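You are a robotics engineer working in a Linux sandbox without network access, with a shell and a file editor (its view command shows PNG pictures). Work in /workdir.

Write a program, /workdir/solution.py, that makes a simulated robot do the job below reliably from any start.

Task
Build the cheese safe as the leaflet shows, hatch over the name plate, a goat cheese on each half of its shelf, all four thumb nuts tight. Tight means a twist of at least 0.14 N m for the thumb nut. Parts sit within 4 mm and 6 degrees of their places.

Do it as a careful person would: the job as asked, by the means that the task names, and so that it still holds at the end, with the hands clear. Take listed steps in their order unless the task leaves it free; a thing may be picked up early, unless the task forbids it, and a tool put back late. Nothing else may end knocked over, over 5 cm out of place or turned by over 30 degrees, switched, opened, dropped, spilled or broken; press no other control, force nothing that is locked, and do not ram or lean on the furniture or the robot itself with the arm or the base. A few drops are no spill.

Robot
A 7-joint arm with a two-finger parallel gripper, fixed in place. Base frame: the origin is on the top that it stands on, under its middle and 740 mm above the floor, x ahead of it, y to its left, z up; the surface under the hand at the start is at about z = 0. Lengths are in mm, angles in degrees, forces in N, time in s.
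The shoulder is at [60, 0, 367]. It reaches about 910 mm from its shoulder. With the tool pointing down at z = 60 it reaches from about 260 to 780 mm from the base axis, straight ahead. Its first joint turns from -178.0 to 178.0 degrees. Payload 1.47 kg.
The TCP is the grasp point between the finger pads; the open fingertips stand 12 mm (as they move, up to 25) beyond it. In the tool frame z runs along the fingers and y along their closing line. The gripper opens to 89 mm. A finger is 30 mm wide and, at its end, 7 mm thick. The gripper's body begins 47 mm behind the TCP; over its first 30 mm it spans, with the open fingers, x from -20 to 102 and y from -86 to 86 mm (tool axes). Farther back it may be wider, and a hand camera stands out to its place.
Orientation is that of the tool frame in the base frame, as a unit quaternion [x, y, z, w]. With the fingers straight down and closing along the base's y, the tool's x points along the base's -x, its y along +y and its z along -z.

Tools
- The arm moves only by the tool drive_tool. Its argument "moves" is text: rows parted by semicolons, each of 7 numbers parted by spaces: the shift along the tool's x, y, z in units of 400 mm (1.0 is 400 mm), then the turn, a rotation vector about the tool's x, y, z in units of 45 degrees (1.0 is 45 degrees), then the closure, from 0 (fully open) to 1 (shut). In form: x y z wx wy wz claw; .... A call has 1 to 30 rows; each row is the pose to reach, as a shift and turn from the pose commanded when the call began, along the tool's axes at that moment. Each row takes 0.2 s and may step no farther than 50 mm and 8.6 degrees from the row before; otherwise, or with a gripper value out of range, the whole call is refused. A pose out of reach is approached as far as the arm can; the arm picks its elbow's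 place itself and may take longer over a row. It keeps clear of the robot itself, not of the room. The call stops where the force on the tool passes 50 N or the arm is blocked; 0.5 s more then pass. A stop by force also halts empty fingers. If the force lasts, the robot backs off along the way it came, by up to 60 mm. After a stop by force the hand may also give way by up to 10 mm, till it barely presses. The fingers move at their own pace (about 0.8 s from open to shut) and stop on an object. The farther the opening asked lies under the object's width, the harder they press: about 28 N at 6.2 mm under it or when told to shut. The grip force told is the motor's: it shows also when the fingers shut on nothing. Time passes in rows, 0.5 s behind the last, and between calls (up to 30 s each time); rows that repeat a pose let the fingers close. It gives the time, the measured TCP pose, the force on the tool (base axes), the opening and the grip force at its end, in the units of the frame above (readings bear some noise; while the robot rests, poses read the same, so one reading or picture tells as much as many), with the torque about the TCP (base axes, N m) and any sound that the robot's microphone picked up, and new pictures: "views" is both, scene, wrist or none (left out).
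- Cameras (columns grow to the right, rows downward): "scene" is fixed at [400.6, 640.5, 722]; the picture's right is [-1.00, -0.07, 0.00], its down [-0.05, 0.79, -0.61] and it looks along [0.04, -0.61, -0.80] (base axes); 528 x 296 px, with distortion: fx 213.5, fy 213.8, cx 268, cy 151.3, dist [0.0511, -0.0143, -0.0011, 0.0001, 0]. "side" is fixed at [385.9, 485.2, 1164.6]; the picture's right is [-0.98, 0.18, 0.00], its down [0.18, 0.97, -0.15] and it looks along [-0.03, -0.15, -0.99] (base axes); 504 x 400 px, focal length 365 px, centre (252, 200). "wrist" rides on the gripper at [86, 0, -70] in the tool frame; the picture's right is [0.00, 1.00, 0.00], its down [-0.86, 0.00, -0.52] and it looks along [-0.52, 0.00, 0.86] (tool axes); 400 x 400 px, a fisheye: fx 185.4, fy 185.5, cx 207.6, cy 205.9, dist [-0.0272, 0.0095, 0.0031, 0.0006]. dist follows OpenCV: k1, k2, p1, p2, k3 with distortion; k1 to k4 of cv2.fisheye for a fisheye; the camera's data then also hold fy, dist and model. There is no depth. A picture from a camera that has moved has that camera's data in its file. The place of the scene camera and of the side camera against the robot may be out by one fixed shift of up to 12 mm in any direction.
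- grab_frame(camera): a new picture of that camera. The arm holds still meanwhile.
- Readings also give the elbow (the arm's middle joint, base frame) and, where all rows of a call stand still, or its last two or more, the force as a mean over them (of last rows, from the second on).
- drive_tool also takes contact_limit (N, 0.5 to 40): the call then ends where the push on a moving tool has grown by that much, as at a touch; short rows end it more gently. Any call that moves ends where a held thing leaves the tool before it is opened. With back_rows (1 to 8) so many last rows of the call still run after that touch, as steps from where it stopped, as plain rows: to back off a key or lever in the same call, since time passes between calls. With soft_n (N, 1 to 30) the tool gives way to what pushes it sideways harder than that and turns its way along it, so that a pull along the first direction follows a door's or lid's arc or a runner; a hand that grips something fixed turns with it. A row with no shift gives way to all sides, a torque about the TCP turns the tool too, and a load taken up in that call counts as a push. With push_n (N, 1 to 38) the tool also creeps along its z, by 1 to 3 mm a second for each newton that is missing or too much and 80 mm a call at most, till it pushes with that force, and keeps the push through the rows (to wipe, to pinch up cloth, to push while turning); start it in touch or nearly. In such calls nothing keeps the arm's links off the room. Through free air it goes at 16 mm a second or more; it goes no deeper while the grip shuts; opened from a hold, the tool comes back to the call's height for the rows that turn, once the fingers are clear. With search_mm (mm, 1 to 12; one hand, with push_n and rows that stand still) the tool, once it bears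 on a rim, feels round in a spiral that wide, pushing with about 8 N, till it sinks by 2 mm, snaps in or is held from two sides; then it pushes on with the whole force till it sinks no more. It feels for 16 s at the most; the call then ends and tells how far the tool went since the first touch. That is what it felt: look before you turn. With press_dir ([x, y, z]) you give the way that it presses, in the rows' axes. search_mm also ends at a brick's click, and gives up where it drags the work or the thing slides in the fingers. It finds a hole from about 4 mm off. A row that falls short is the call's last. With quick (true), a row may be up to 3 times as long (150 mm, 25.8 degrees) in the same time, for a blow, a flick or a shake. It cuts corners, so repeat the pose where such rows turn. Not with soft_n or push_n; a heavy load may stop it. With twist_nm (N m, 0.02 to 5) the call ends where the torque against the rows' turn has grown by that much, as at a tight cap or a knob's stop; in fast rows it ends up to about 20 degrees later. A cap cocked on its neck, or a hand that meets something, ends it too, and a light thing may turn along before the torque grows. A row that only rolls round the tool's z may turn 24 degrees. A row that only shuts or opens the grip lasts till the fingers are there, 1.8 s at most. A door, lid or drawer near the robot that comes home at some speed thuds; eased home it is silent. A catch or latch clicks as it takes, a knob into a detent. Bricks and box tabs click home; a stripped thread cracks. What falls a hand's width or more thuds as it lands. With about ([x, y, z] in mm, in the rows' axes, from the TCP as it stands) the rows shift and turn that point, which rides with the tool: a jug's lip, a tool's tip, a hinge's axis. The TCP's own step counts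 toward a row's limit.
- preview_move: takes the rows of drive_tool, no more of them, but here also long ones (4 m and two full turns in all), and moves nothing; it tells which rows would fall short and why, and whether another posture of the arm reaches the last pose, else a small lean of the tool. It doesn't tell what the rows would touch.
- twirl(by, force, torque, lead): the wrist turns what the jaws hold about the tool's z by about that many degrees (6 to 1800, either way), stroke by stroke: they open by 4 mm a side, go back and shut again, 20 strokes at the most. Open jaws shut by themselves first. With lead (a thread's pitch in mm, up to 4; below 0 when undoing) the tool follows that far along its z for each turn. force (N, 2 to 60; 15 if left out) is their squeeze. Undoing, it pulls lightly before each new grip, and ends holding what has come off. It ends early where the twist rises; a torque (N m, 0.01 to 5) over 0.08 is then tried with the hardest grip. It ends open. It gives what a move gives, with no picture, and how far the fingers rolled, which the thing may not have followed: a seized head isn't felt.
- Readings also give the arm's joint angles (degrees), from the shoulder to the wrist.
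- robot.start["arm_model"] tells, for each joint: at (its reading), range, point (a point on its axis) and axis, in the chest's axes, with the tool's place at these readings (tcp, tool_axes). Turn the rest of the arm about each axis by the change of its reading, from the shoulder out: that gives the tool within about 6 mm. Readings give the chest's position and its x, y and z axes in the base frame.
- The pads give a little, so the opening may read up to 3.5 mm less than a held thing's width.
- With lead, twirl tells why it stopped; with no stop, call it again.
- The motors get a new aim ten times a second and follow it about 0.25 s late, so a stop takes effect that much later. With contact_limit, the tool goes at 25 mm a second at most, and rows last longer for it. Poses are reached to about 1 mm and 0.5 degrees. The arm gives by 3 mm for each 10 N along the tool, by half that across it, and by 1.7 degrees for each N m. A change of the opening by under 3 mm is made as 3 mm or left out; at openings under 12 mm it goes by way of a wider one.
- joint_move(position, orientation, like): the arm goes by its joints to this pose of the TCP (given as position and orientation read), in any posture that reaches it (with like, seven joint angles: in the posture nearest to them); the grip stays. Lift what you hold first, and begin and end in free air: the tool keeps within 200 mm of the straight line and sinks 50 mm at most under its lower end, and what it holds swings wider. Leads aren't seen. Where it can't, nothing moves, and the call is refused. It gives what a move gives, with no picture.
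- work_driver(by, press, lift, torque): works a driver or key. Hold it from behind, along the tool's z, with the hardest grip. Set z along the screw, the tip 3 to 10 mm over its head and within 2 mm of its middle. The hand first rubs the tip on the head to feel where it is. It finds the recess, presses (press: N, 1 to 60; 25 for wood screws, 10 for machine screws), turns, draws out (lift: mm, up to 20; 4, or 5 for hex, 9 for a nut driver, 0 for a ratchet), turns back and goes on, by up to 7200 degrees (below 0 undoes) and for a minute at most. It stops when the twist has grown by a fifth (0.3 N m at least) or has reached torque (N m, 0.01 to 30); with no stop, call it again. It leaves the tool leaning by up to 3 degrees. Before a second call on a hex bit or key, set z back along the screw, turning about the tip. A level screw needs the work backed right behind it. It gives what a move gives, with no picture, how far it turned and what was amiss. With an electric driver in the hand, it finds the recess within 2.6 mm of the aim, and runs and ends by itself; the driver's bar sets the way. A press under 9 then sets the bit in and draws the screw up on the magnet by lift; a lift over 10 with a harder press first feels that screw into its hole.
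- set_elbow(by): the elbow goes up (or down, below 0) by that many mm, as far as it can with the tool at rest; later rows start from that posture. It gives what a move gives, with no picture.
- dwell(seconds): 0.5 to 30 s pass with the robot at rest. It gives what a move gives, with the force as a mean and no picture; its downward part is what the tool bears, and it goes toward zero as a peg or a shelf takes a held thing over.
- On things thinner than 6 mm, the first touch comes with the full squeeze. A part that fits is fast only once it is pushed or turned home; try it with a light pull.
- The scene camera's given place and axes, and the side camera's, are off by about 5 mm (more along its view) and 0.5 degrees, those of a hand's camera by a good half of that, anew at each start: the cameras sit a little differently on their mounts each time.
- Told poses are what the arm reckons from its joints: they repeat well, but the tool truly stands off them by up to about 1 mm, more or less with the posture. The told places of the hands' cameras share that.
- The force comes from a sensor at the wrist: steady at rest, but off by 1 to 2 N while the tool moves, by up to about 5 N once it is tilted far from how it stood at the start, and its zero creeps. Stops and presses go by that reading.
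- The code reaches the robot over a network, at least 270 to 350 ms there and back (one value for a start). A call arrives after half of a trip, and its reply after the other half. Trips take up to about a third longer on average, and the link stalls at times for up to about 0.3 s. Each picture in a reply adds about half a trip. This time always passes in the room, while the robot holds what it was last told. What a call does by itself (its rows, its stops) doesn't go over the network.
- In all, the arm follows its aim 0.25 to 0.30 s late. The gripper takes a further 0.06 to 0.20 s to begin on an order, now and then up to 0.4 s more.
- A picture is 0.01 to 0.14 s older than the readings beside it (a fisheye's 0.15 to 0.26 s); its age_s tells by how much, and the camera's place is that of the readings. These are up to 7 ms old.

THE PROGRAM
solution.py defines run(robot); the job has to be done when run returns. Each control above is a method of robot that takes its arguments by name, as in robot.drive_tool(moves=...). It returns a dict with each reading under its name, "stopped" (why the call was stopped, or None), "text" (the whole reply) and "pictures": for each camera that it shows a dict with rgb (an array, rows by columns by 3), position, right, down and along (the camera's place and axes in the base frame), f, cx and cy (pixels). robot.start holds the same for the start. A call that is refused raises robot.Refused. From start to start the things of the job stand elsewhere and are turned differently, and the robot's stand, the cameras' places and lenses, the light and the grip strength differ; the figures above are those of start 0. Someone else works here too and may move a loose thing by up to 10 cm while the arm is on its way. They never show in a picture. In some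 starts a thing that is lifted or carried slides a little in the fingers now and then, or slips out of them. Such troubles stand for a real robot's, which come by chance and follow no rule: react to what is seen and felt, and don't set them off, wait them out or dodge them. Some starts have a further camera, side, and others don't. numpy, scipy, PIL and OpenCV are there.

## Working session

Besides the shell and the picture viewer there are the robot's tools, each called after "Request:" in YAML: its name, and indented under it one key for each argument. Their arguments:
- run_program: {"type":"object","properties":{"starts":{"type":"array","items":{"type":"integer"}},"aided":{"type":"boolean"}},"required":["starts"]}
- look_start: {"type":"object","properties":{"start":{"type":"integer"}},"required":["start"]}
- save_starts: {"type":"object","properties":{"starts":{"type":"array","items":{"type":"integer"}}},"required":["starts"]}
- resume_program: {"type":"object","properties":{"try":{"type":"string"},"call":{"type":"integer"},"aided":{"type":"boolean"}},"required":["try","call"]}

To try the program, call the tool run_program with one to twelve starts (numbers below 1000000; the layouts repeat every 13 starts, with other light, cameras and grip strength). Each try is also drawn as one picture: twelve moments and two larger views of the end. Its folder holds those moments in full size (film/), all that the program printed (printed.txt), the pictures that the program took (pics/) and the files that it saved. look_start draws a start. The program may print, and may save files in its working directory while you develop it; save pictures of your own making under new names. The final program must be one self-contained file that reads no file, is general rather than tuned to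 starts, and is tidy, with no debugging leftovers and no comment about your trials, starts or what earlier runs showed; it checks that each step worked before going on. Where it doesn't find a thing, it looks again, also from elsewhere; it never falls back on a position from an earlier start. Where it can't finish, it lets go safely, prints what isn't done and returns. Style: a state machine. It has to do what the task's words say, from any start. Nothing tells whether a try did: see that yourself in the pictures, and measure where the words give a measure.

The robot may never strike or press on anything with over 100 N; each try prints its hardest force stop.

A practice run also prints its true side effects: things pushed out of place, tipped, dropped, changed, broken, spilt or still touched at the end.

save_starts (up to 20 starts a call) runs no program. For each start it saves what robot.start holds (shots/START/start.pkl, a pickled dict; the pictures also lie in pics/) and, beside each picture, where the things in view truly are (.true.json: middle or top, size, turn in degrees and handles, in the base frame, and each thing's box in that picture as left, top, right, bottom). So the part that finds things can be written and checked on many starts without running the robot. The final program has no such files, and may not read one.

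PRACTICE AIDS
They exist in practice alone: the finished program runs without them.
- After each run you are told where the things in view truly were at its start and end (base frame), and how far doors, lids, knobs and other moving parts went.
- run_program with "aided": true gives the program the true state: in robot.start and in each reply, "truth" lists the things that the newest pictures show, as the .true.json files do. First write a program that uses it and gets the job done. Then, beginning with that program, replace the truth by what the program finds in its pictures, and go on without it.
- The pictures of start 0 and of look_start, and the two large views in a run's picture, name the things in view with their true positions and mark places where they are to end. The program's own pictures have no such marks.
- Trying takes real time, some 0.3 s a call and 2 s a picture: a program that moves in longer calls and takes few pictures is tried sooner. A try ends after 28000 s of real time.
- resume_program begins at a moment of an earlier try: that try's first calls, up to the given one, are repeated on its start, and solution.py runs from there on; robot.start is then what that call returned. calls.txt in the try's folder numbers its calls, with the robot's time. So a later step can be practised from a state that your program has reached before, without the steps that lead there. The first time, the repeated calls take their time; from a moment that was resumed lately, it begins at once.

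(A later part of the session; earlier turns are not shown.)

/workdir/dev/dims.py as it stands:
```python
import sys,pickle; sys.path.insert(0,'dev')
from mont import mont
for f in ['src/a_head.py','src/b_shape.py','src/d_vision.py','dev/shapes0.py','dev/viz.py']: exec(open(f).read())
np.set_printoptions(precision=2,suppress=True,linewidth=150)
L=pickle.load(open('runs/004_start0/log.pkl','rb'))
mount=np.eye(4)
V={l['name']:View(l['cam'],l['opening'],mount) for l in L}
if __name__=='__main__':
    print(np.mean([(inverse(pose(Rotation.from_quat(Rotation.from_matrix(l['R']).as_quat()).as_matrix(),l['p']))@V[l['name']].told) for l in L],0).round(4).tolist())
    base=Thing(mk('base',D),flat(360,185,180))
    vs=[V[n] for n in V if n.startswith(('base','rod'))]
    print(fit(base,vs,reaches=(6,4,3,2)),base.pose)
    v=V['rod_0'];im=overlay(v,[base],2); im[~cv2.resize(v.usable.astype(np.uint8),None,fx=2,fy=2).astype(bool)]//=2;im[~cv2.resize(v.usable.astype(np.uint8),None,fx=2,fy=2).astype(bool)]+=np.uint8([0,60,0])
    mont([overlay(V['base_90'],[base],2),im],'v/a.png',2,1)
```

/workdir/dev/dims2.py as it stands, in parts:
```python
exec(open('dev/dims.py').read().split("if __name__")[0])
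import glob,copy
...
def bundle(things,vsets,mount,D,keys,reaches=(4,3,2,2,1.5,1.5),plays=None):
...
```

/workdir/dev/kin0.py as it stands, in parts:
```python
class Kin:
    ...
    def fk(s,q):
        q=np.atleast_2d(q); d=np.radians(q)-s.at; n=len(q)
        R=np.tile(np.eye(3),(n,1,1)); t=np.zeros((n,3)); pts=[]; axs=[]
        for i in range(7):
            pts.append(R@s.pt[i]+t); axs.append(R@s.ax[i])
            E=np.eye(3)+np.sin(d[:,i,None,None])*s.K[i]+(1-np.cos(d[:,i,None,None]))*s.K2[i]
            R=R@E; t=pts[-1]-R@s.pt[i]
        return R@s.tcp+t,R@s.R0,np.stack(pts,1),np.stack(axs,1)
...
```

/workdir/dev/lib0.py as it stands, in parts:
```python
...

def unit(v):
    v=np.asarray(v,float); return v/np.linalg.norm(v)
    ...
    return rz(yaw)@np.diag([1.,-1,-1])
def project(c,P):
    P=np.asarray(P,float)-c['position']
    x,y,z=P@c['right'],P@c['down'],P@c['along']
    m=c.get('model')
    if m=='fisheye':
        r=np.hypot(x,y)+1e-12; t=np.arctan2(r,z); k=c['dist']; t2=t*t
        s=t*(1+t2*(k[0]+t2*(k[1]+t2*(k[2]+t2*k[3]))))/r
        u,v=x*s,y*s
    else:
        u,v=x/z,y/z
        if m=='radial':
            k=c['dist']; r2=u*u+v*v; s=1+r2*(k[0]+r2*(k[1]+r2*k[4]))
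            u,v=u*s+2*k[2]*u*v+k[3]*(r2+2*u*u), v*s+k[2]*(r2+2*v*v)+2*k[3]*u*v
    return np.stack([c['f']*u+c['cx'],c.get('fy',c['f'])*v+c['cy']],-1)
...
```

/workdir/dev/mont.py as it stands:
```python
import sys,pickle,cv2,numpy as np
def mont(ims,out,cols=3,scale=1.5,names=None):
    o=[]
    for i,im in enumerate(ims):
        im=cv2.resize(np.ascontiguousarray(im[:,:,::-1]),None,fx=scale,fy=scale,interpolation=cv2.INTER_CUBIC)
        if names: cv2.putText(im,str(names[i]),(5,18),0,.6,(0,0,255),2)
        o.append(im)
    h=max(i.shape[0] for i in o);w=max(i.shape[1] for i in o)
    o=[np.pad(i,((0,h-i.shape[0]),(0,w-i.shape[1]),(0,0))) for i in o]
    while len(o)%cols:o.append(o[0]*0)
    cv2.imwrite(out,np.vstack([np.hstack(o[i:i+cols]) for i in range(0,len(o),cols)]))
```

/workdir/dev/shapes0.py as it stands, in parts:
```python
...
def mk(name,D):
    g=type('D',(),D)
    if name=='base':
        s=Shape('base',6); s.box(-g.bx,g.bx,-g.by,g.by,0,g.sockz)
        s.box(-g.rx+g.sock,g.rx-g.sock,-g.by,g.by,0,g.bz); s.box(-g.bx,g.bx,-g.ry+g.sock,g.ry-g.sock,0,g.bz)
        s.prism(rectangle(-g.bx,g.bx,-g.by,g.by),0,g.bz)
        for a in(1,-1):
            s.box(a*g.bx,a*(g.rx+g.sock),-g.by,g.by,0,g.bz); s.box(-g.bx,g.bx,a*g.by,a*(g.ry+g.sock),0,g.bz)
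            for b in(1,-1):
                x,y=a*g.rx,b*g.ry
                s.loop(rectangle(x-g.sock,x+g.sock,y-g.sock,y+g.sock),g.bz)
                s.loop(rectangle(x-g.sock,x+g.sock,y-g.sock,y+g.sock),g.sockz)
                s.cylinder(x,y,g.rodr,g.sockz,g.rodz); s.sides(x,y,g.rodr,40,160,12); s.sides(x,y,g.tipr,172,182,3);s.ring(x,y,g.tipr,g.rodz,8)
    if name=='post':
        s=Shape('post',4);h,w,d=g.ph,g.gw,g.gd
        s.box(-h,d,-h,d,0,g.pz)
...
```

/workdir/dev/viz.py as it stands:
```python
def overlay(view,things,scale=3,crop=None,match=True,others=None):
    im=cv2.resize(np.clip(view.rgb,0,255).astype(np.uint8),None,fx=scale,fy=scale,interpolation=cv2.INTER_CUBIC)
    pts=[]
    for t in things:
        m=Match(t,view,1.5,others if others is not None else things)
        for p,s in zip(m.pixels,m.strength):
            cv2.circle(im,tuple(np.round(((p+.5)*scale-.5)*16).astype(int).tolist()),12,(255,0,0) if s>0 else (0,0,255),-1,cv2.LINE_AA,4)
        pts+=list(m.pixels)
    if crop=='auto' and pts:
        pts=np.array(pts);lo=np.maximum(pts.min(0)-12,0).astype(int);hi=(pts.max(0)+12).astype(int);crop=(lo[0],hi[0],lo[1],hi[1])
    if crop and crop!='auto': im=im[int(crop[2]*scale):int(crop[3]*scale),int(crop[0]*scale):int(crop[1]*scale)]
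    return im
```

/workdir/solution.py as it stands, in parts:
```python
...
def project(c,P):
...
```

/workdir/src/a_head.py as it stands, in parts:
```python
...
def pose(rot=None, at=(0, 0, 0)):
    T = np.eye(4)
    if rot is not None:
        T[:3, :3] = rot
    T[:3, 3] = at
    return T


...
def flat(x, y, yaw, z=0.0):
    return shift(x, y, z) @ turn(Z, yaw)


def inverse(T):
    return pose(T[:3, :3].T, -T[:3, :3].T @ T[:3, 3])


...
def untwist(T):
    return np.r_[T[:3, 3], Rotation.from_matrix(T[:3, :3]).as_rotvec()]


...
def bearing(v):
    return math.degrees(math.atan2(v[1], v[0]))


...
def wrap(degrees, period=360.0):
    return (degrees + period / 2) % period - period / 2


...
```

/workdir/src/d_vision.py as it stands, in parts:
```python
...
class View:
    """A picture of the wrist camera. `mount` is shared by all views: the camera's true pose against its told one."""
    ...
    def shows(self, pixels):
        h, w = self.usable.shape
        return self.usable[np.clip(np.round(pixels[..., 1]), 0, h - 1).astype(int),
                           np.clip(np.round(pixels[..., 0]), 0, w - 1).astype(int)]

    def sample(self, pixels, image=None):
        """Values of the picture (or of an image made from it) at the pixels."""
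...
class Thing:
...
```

View /workdir/v/a.png

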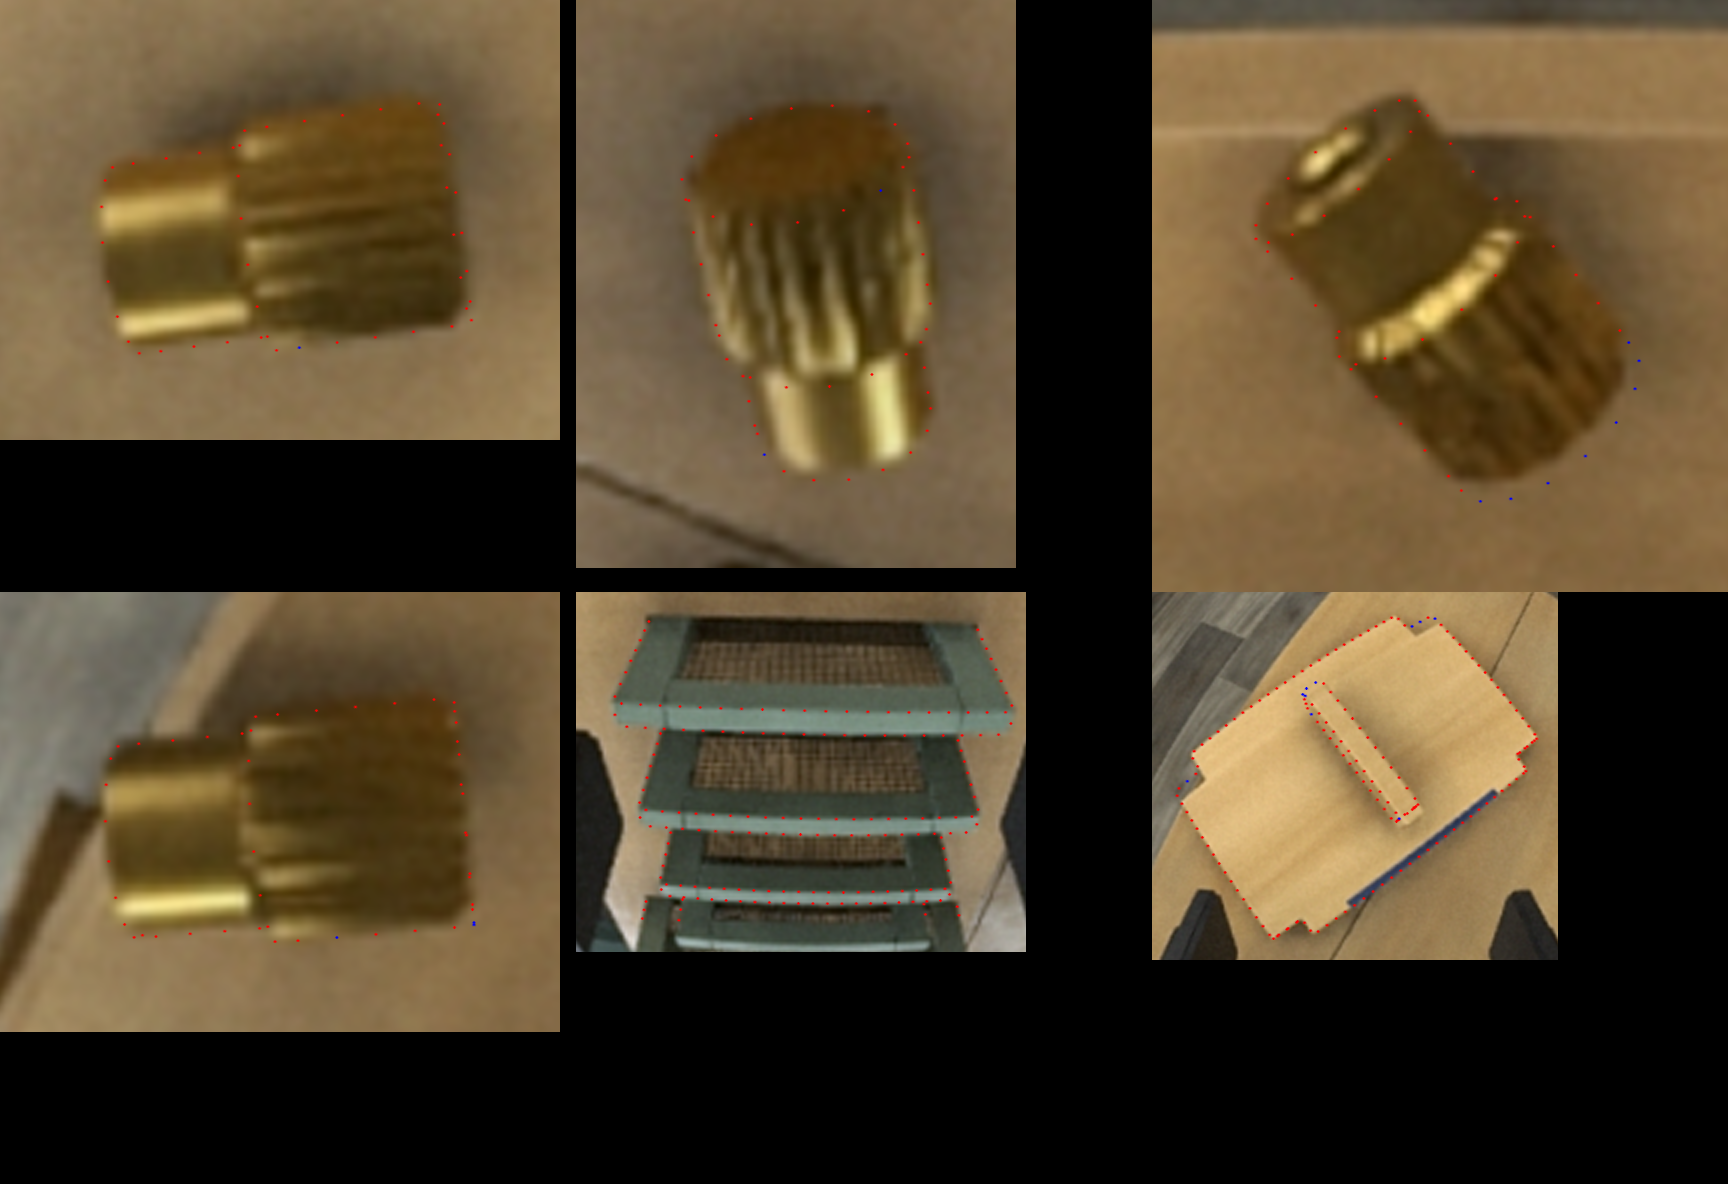

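```bash
cd /workdir; cat > dev/t1.py <<'EOF'
exec(open('dev/dims.py').read().split("if __name__")[0]); exec(open('dev/lib0.py').read().split('def project')[0].replace('def unit','def unit0'));exec(open('dev/kin0.py').read())
k=Kin(pickle.load(open('shots/0/start.pkl','rb')))
for l in L[8:24]:
    v=V[l['name']];P,R,_,_=k.fk(l['q'])
    print(l['name'].ljust(14),untwist(inverse(pose(l['R'],l['p']))@v.tool)*[1,1,1,57.3,57.3,57.3],untwist(inverse(pose(R[0],P[0]))@v.tool)*[1,1,1,57.3,57.3,57.3])
EOF
python3 dev/t1.py; grep -v "^go" runs/004_start0/printed.txt | sed -n 2,14p | cut -c1-300; sed -n 20,24p runs/004_start0/calls.txt | cut -c1-200
```

```text
leaf_160_160   [-0.16  0.74  0.01  0.1  -0.14  0.02] [-0.07  1.17 -0.02  0.1  -0.09 -0.07]
leaf_70_160    [ 0.08  0.02 -0.35  0.09 -0.14  0.01] [-0.78  0.72 -0.4   0.14 -0.12 -0.03]
post_top_11    [-1.06  0.62 -0.59  0.06 -0.01  0.1 ] [-1.62  1.04  0.06 -0.01 -0.13 -0.02]
post_over_11   [-1.02  0.06 -0.35 -0.   -0.22  0.1 ] [-1.45 -0.62 -0.35  0.09 -0.22  0.03]
post_top_101   [-0.61 -0.57 -0.05  0.02  0.06  0.06] [-0.58 -1.29  0.21  0.1  -0.04 -0.01]
post_over_101  [-1.06 -0.31 -0.34  0.14 -0.16  0.09] [-0.73  0.09 -0.31  0.05 -0.1   0.16]
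post_top_-79   [ 0.53  0.82  0.19 -0.04 -0.1   0.09] [ 0.91  0.75  0.59 -0.02 -0.08  0.04]
post_over_-79  [ 0.08  0.41 -0.24 -0.02 -0.28  0.09] [ 0.55  0.37  0.57 -0.04 -0.2   0.07]
nutA_30        [-1.36  0.02 -0.33  0.04 -0.2   0.1 ] [-1.12 -0.15 -0.26  0.08 -0.1   0.07]
nutA_-60       [ 0.11  0.96  0.05 -0.02 -0.16  0.08] [ 0.1   1.37  0.43 -0.13 -0.16  0.09]
nutD_90        [-0.89 -0.4  -0.29  0.07  0.    0.08] [-1.45  0.09  0.2   0.02 -0.05  0.13]
nutD_30        [-0.93 -0.17 -0.2   0.03 -0.04  0.06] [-0.97 -0.92 -0.67  0.11 -0.   -0.08]
base_90        [-0.79 -0.7  -0.31 -0.01  0.    0.04] [-0.81 -0.83  0.22 -0.02 -0.04 -0.  ]
rod_90         [-0.78 -0.37 -0.    0.05 -0.07  0.04] [-1.36 -0.82  0.59  0.15 -0.1   0.11]
base_0         [-1.06  0.68 -0.34  0.02  0.05  0.06] [-0.94  0.44 -0.39  0.09  0.01  0.03]
rod_0          [-0.94  0.76 -0.32 -0.07 -0.17  0.05] [-1.49  1.14  0.38 -0.07 -0.22  0.02]
jm [560 100 430] got [559.8  99.8 429.6] [17.5, 6.2, -6.8, 92.7, 0.8, 81.3, 90.0] None t 6.7
taken ['stopped', 'text', 'taken', 'truth', 'pictures']
want [ 56.  -0.   0. 117.  -0.  63.  45.]
jm [321.5 387.2 330. ] got [321.2 387.4 329.8] [49.9, -0.3, 6.1, 116.7, 0.1, 63.8, 45.0] None t 36.3
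want [ 52.  -0.   0. 117.  -0.  63. -49.]
jm [350.8 367.5 330. ] got [350.7 367.8 329.7] [52.6, 0.0, -0.9, 116.5, 0.0, 63.7, -49.0] None t 45.6
want [ 56.   6.   0. 109.  -0.  65. 135.]
jm [341.2 416.5 330. ] got [341.6 416.8 329.7] [47.5, 6.3, 8.9, 109.0, -1.2, 64.7, 135.8] None t 56.6
want [33. 24.  0. 85. -0. 71.  3.]
jm [556.7 323.  330. ] got [556.7 323.2 330.4] [30.9, 24.1, 2.6, 84.6, -0.9, 71.4, 3.8] None t 66.6
want [35. 29.  0. 78. -0. 74. 95.]
jm [564.  350.3 330. ] got [564.2 350.5 330.6] [35.2, 29.0, -0.6, 77.1, 0.3, 74.0, 94.7] None t 76.5
want [ 62.  10.   0. 105.  -0.  66. -28.]
20 27.6 s drive_tool
21 28.0 s grab_frame
22 29.7 s drive_tool
23 30.0 s grab_frame
24 32.6 s drive_tool
```

```bash
cd /workdir; sed -i "s/s.prism(rectangle(-g.bx,g.bx,-g.by,g.by),0,g.bz)/s.prism(rectangle(-g.bx,g.bx,-g.by,g.by),g.b0,g.bz)/; s/s.box(-g.bx,g.bx,-g.by,g.by,0,g.sockz)/s.box(-g.bx,g.bx,-g.by,g.by,g.b0,g.sockz)/; s/-g.by,g.by,0,g.bz)/-g.by,g.by,g.b0,g.bz)/g; s/g.ry-g.sock,0,g.bz/g.ry-g.sock,g.b0,g.bz/; s/a\*(g.ry+g.sock),0,g.bz/a*(g.ry+g.sock),g.b0,g.bz/" dev/shapes0.py; cat > dev/dims4.py <<'EOF'
exec(open('dev/dims2.py').read().split("for f in sorted")[0]); exec('def bundle'+open('dev/dims2.py').read().split("def bundle")[1].split("if __name__")[0])
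S=lambda *p:[V[n] for n in V if n.startswith(p)]
T0={n:v.told.copy() for n,v in V.items()}
for mode in ('cam','tcp','mix'):
  for l in L:
    v=V[l['name']]
    if mode=='cam': v.told=T0[l['name']]
    if mode=='tcp': v.told=pose(l['R'],l['p'])@CAMERA
    if mode=='mix': v.told=pose((T0[l['name']]@inverse(CAMERA))[:3,:3],l['p'])@CAMERA
  m0,D=pickle.load(open('dev/cal004.pkl','rb'));mount[:]=m0
  D.update(bz=25,b0=4,sockz=19,rodz=184,pz=145,H=66,HH=174,Sy=63,Sf=59,Sny=50,Snx=75,Rz=10,hz=42,hz0=31,Sz=8,dz=33)
  base=Thing(mk('base',D),flat(359.3,184.9,180));post=Thing(mk('post',D),flat(345.1,392.7,-169.3));roof=Thing(mk('roof',D),flat(612,185.5,-173.5))
  shelf=Thing(mk('shelf',D),flat(785,423,-23))
  tight=((30,30,.002),(.001,.001,20))
  scr=[Thing(mk(n,D),flat(x,y,-92,6)) for n,x,y in [('short',170,370),('short',130,371),('short',90,372),('short',50,374),('long',10,375),('long',-30,376),('hatch',-70,377)]]
  T=[base,post,roof,shelf]+scr
  print(mode)
  bundle(T,[S('base','rod','post','roof'),S('post_top_101','post_over_101','post_top_-79','post_over_-79'),S('roof','rod'),S('shelf','nutA')]+[S('rack')]*7,mount,D,
       'bx by bz b0 sock sockz rx ry rodr tipr rodz ph gw gd sink Rx Ry Rz ear notch hole hx hy hz hz0 Sx Sy Sz Snx Sny dx dy dy0 dz L l t'.split(),reaches=(4,4,3,3,2,2,1.5,1.5),plays=[tight]*4+[((30,30,.002),(1,1,20))]*7)
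  o=[]
  for v in S('base','rod','post','roof'):
    t=Thing(base.shape,base.pose);fit(t,[v],T[1:],reaches=(2,1.5),play=((3,3,.3),(.05,.05,2)));o.append(np.r_[t.pose[:3,3]-base.pose[:3,3],wrap(bearing(t.pose[:3,0])-bearing(base.pose[:3,0]))])
  print('per view scatter',np.std(o,0))
  if mode=='mix': print(np.array(o));pickle.dump((mount,D),open('dev/cal004b.pkl','wb'))
EOF
python3 dev/dims4.py | grep -v "^short\|^long\|^hatch"
```

```text
cam
mad 0.16878801956773487 mount [-1.34  0.85 -1.22 -0.02  0.34 -0.13] [0.02 0.02 0.02 0.01 0.01 0.01]
bx=113.86(0.03) by=85.90(0.02) bz=25.13(0.04) b0=3.81(0.06) sock=15.72(0.02) sockz=20.28(0.23) rx=90.02(0.02) ry=62.13(0.02) rodr=2.80(0.02) tipr=2.92(0.02) rodz=183.63(0.06) ph=14.91(0.01) gw=4.60(0.04) gd=10.48(0.03) sink=5.15(0.03) Rx=109.29(0.03) Ry=81.15(0.04) Rz=10.01(0.06) ear=80.30(0.06) notch=56.99(0.03) hole=3.60(0.04) hx=39.19(0.12) hy=6.58(0.03) hz=41.40(0.11) hz0=30.82(0.22) Sx=93.90(0.06) Sy=59.68(0.08) Sz=8.14(0.08) Snx=74.28(0.13) Sny=52.50(0.10) dx=5.57(0.07) dy=40.48(0.95) dy0=-41.00(0.40) dz=32.26(0.46) L=78.54(0.08) l=50.62(0.04) t=3.86(0.01)
base [359.36 184.86   0.  ] -179.94 0.00
post [345.33 392.14   0.  ] -169.28 0.00
roof [611.99 185.45   0.  ] -173.49 0.00
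shelf [784.55 424.14   0.  ] -23.19 0.00
per view scatter [0.27 0.2  0.2  0.18]
tcp
mad 0.20203391090040604 mount [-1.13  1.1  -0.91 -0.03  0.3  -0.08] [0.02 0.02 0.02 0.01 0.01 0.01]
bx=113.97(0.03) by=85.87(0.02) bz=24.87(0.04) b0=3.38(0.06) sock=15.77(0.01) sockz=24.76(0.06) rx=89.99(0.02) ry=62.10(0.02) rodr=2.80(0.02) tipr=2.67(0.03) rodz=183.92(0.07) ph=14.84(0.02) gw=4.66(0.05) gd=10.48(0.04) sink=5.14(0.03) Rx=109.61(0.04) Ry=81.27(0.04) Rz=9.96(0.06) ear=80.57(0.06) notch=57.02(0.04) hole=3.54(0.05) hx=38.77(0.15) hy=6.58(0.03) hz=41.64(0.12) hz0=31.27(0.24) Sx=94.14(0.06) Sy=63.83(0.08) Sz=7.99(0.07) Snx=74.50(0.09) Sny=48.58(0.09) dx=5.58(0.07) dy=37.49(0.42) dy0=-41.80(0.14) dz=31.92(0.44) L=78.28(0.08) l=50.48(0.04) t=3.86(0.01)
base [360.05 185.43   0.  ] -179.93 0.00
post [345.7  392.82   0.  ] -169.17 0.00
roof [613.39 186.12  -0.  ] -173.52 0.00
shelf [783.87 421.41   0.  ] -23.26 0.00
per view scatter [0.41 0.39 0.34 0.1 ]
mix
mad 0.20222276449207138 mount [-1.3   1.29 -1.3   0.02  0.34 -0.12] [0.02 0.02 0.03 0.01 0.01 0.01]
bx=113.94(0.03) by=85.90(0.02) bz=25.20(0.04) b0=4.02(0.06) sock=15.77(0.01) sockz=25.20(0.05) rx=90.08(0.02) ry=62.07(0.02) rodr=2.66(0.02) tipr=2.64(0.03) rodz=184.41(0.07) ph=14.87(0.02) gw=4.60(0.04) gd=10.47(0.04) sink=5.16(0.03) Rx=109.57(0.03) Ry=81.22(0.04) Rz=10.45(0.06) ear=80.56(0.06) notch=56.97(0.04) hole=3.58(0.05) hx=38.35(0.15) hy=6.59(0.03) hz=41.88(0.12) hz0=31.54(0.24) Sx=94.09(0.06) Sy=63.73(0.08) Sz=8.33(0.07) Snx=74.40(0.09) Sny=48.55(0.09) dx=5.57(0.07) dy=37.39(0.42) dy0=-41.77(0.15) dz=32.41(0.44) L=78.58(0.08) l=50.59(0.04) t=3.86(0.01)
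base [359.94 185.55   0.  ] -179.93 0.00
post [345.65 392.85   0.  ] -169.11 0.00
roof [613.09 186.09   0.  ] -173.49 0.00
shelf [783.6  421.32   0.  ] -23.27 0.00
per view scatter [0.49 0.29 0.44 0.15]
[[ 0.25  0.12 -0.    0.03]
 [ 0.09 -0.7  -0.15 -0.02]
 [-0.32  0.05 -0.08 -0.09]
 [-0.73  0.08 -0.42 -0.05]
 [-0.06  0.05  0.1   0.08]
 [-0.97 -0.74 -0.14 -0.58]
 [-0.15  0.2  -0.27 -0.08]
 [-0.4   0.08 -0.25 -0.02]
 [ 0.2  -0.08 -0.38  0.04]
 [-0.05  0.23  0.25 -0.08]
 [ 0.41  0.08  0.04  0.  ]
 [ 0.04 -0.1   0.46  0.03]
 [ 0.51 -0.04  0.25 -0.14]
 [ 1.03  0.13  1.37 -0.12]]
```

```bash
cd /workdir
cat > dev/common.py <<'EOF'
import sys,pickle,glob,json,time; sys.path.insert(0,'/workdir/dev')
from mont import mont
import os
for f in sorted(glob.glob('/workdir/src/*.py'))+['/workdir/dev/viz.py']: exec(compile(open(f).read(),f,'exec'))
np.set_printoptions(precision=2,suppress=True,linewidth=160)
def survey(n):
    f=glob.glob(f'/workdir/runs/00[67]_start{n}/log.pkl')[0]; L=[l for l in pickle.load(open(f,'rb')) if l['name'][0]=='s']
    mount=np.eye(4); T={}
    for l in L:
        for t in l['truth']: T[(t['name'],tuple(t['centre']))]=t
    return [View(l['cam'],l['opening'],mount) for l in L],list(T.values())
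EOF
cat > dev/t2.py <<'EOF'
exec(open('/workdir/dev/common.py').read())
out=[]
for n in (6,7):
  V,T=survey(n)
  U,W=np.meshgrid(np.arange(0,920,1.5),np.arange(520,-340,-1.5))
  for z in (0,30,145):
    P=np.stack([U,W,U*0+z],-1);A=[];Wt=[]
    for v in V:
        px=v.project(P);d=np.linalg.norm(P-v.eye,axis=-1);w=cv2.erode(v.shows(px).astype(np.uint8),np.ones((5,5)))*((v.eye[2]-z)/d)**4
        A.append(v.sample(px));Wt.append(w)
    A=np.array(A);Wt=np.array(Wt);S=Wt.sum(0)+1e-6
    if z==0: out.append(((A*Wt[...,None]).sum(0)/S[...,None]).astype(np.uint8));continue
    E=np.zeros((8,)+U.shape)
    for a,w in zip(A,Wt):
        g=np.log(cv2.GaussianBlur(a,(0,0),.8).mean(2)+20);gx=cv2.Sobel(g,-1,1,0)/8;gy=cv2.Sobel(g,-1,0,1)/8
        for k in range(8):
            e=gx*np.cos(k*np.pi/8)+gy*np.sin(k*np.pi/8);E[k]+=w*np.tanh(e/.03)
    out.append(np.repeat((np.abs(E/S).max(0)*255).astype(np.uint8)[...,None],3,2))
mont(out,'v/a.png',3,1)
EOF
python3 dev/t2.py
```

```text
(no output)
```

View /workdir/v/a.png

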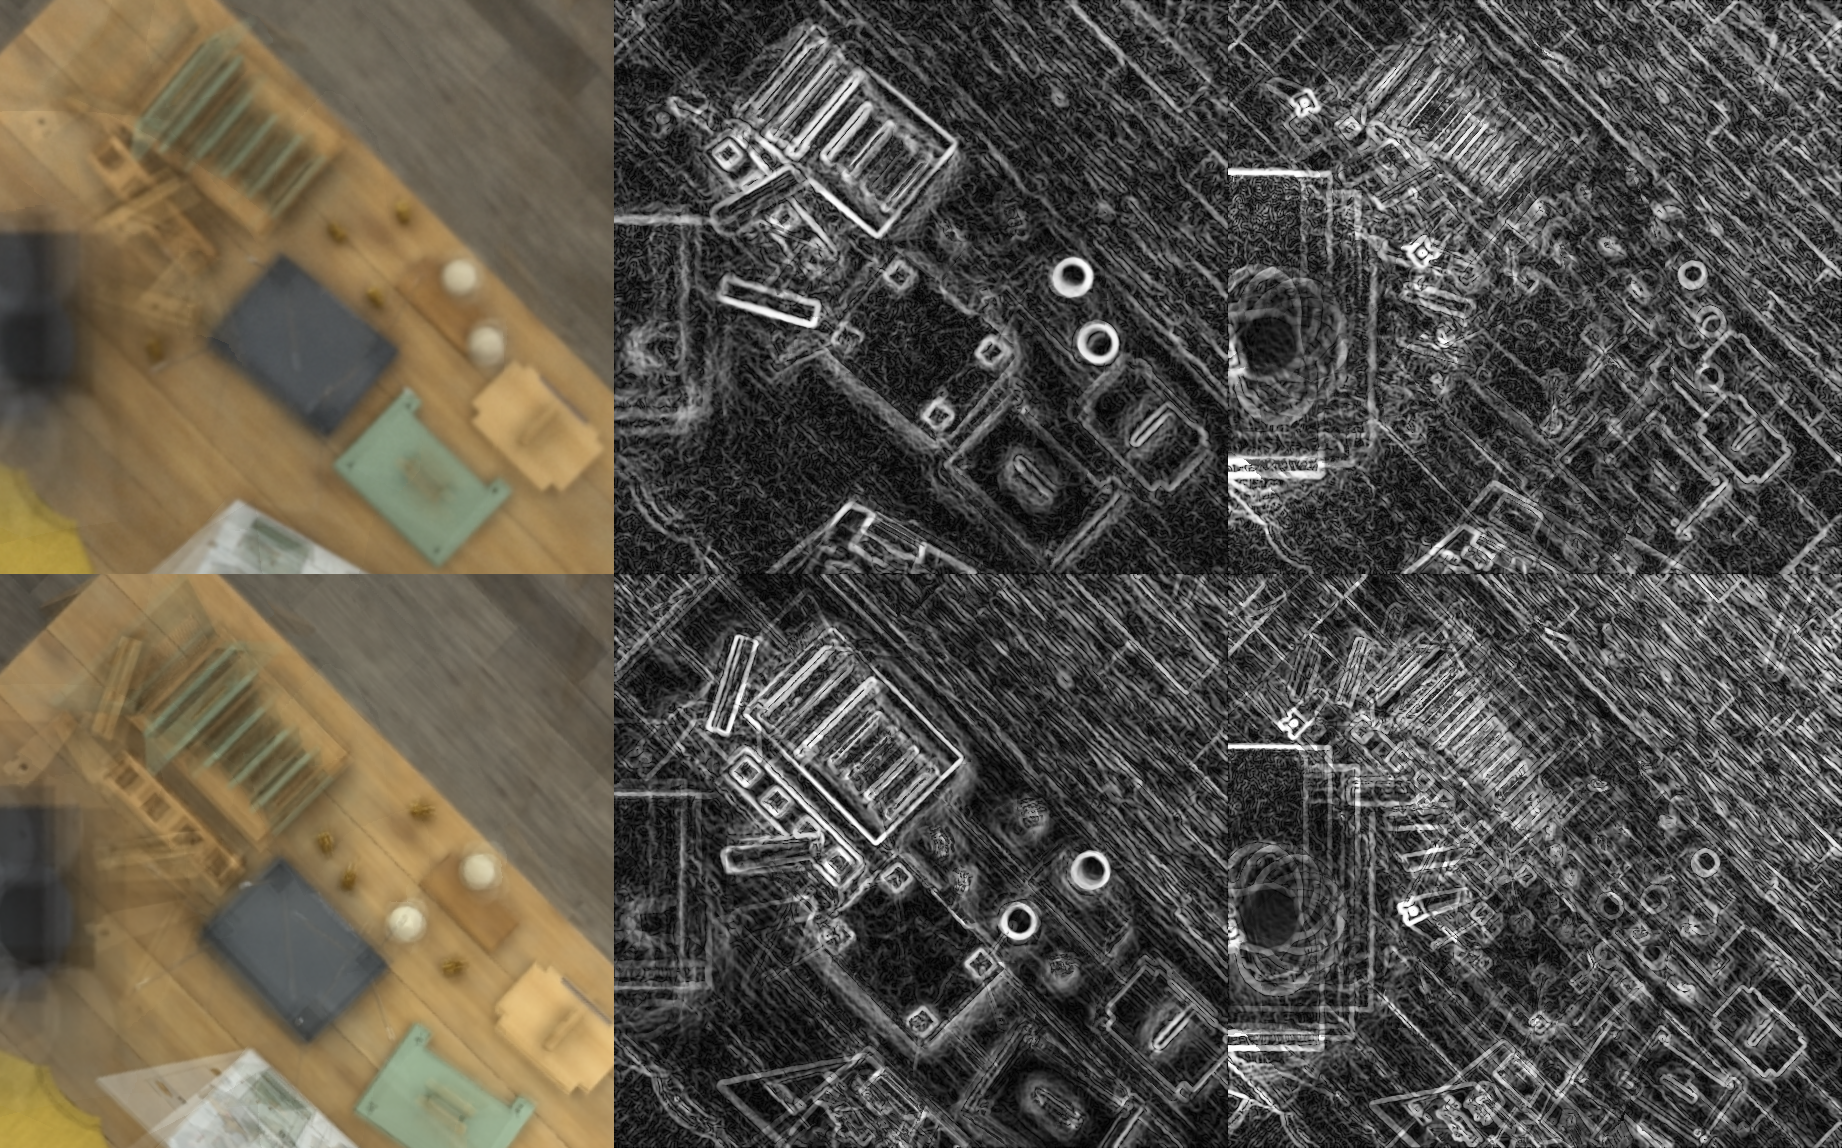

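```bash
cd /workdir && ls -la . src dev runs | head -100
```

```text
.:
total 48
drwxr-xr-x  9 agent agent 4096 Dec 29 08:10 .
drwxr-xr-x 22 root  root  4096 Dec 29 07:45 ..
drwxr-xr-x  2 agent agent 4096 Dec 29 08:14 dev
drwxr-xr-x  2 agent agent 4096 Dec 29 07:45 pics
drwxr-xr-x 19 agent agent 4096 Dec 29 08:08 runs
drwxr-xr-x 22 agent agent 4096 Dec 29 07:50 shots
-rw-r--r--  1 agent agent 7385 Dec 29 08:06 solution.py
drwxr-xr-x  2 agent agent 4096 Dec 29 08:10 src
drwxr-xr-x  3 agent agent 4096 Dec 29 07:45 start0
drwxr-xr-x  2 agent agent 4096 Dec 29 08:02 v

dev:
total 88
drwxr-xr-x 2 agent agent 4096 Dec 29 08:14 .
drwxr-xr-x 9 agent agent 4096 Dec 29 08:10 ..
-rw-r--r-- 1 agent agent 2541 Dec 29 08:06 arm0.py
-rw-r--r-- 1 agent agent 1123 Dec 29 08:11 cal004.pkl
-rw-r--r-- 1 agent agent 1348 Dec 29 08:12 cal004b.pkl
-rw-r--r-- 1 agent agent  594 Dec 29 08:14 common.py
-rw-r--r-- 1 agent agent  982 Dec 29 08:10 dims.py
-rw-r--r-- 1 agent agent 3400 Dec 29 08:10 dims2.py
-rw-r--r-- 1 agent agent 2395 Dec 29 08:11 dims3.py
-rw-r--r-- 1 agent agent 1883 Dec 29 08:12 dims4.py
-rw-r--r-- 1 agent agent 2278 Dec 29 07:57 e1.py
-rw-r--r-- 1 agent agent  944 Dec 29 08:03 e2.py
-rw-r--r-- 1 agent agent  460 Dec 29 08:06 e3.py
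-rw-r--r-- 1 agent agent  843 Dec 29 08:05 hand.py
-rw-r--r-- 1 agent agent 2323 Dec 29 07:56 kin0.py
-rw-r--r-- 1 agent agent  743 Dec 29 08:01 leaf.py
-rw-r--r-- 1 agent agent 2061 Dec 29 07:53 lib0.py
-rw-r--r-- 1 agent agent  585 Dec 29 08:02 mont.py
-rw-r--r-- 1 agent agent 3100 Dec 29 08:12 shapes0.py
-rw-r--r-- 1 agent agent  452 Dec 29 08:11 t1.py
-rw-r--r-- 1 agent agent  924 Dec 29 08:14 t2.py
-rw-r--r-- 1 agent agent  779 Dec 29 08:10 viz.py

runs:
total 76
drwxr-xr-x 19 agent agent 4096 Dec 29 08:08 .
drwxr-xr-x  9 agent agent 4096 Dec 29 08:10 ..
drwxr-xr-x  3 agent agent 4096 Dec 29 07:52 002_start6
drwxr-xr-x  4 agent agent 4096 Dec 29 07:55 003_start0
drwxr-xr-x  4 agent agent 4096 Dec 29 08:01 004_start0
drwxr-xr-x  4 agent agent 4096 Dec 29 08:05 005_start4
drwxr-xr-x  4 agent agent 4096 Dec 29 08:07 006_start1
drwxr-xr-x  4 agent agent 4096 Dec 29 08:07 006_start2
drwxr-xr-x  4 agent agent 4096 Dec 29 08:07 006_start3
drwxr-xr-x  4 agent agent 4096 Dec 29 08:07 006_start5
drwxr-xr-x  4 agent agent 4096 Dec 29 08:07 006_start6
drwxr-xr-x  4 agent agent 4096 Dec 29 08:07 006_start7
drwxr-xr-x  4 agent agent 4096 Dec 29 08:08 007_start10
drwxr-xr-x  4 agent agent 4096 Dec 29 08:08 007_start11
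drwxr-xr-x  4 agent agent 4096 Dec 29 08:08 007_start12
drwxr-xr-x  4 agent agent 4096 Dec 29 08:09 007_start13
drwxr-xr-x  4 agent agent 4096 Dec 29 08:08 007_start4
drwxr-xr-x  4 agent agent 4096 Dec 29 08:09 007_start8
drwxr-xr-x  4 agent agent 4096 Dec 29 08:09 007_start9

src:
total 32
drwxr-xr-x 2 agent agent  4096 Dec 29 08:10 .
drwxr-xr-x 9 agent agent  4096 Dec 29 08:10 ..
-rw-r--r-- 1 agent agent  2451 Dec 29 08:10 a_head.py
-rw-r--r-- 1 agent agent  4842 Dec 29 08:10 b_shape.py
-rw-r--r-- 1 agent agent 11103 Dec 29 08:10 d_vision.py
```

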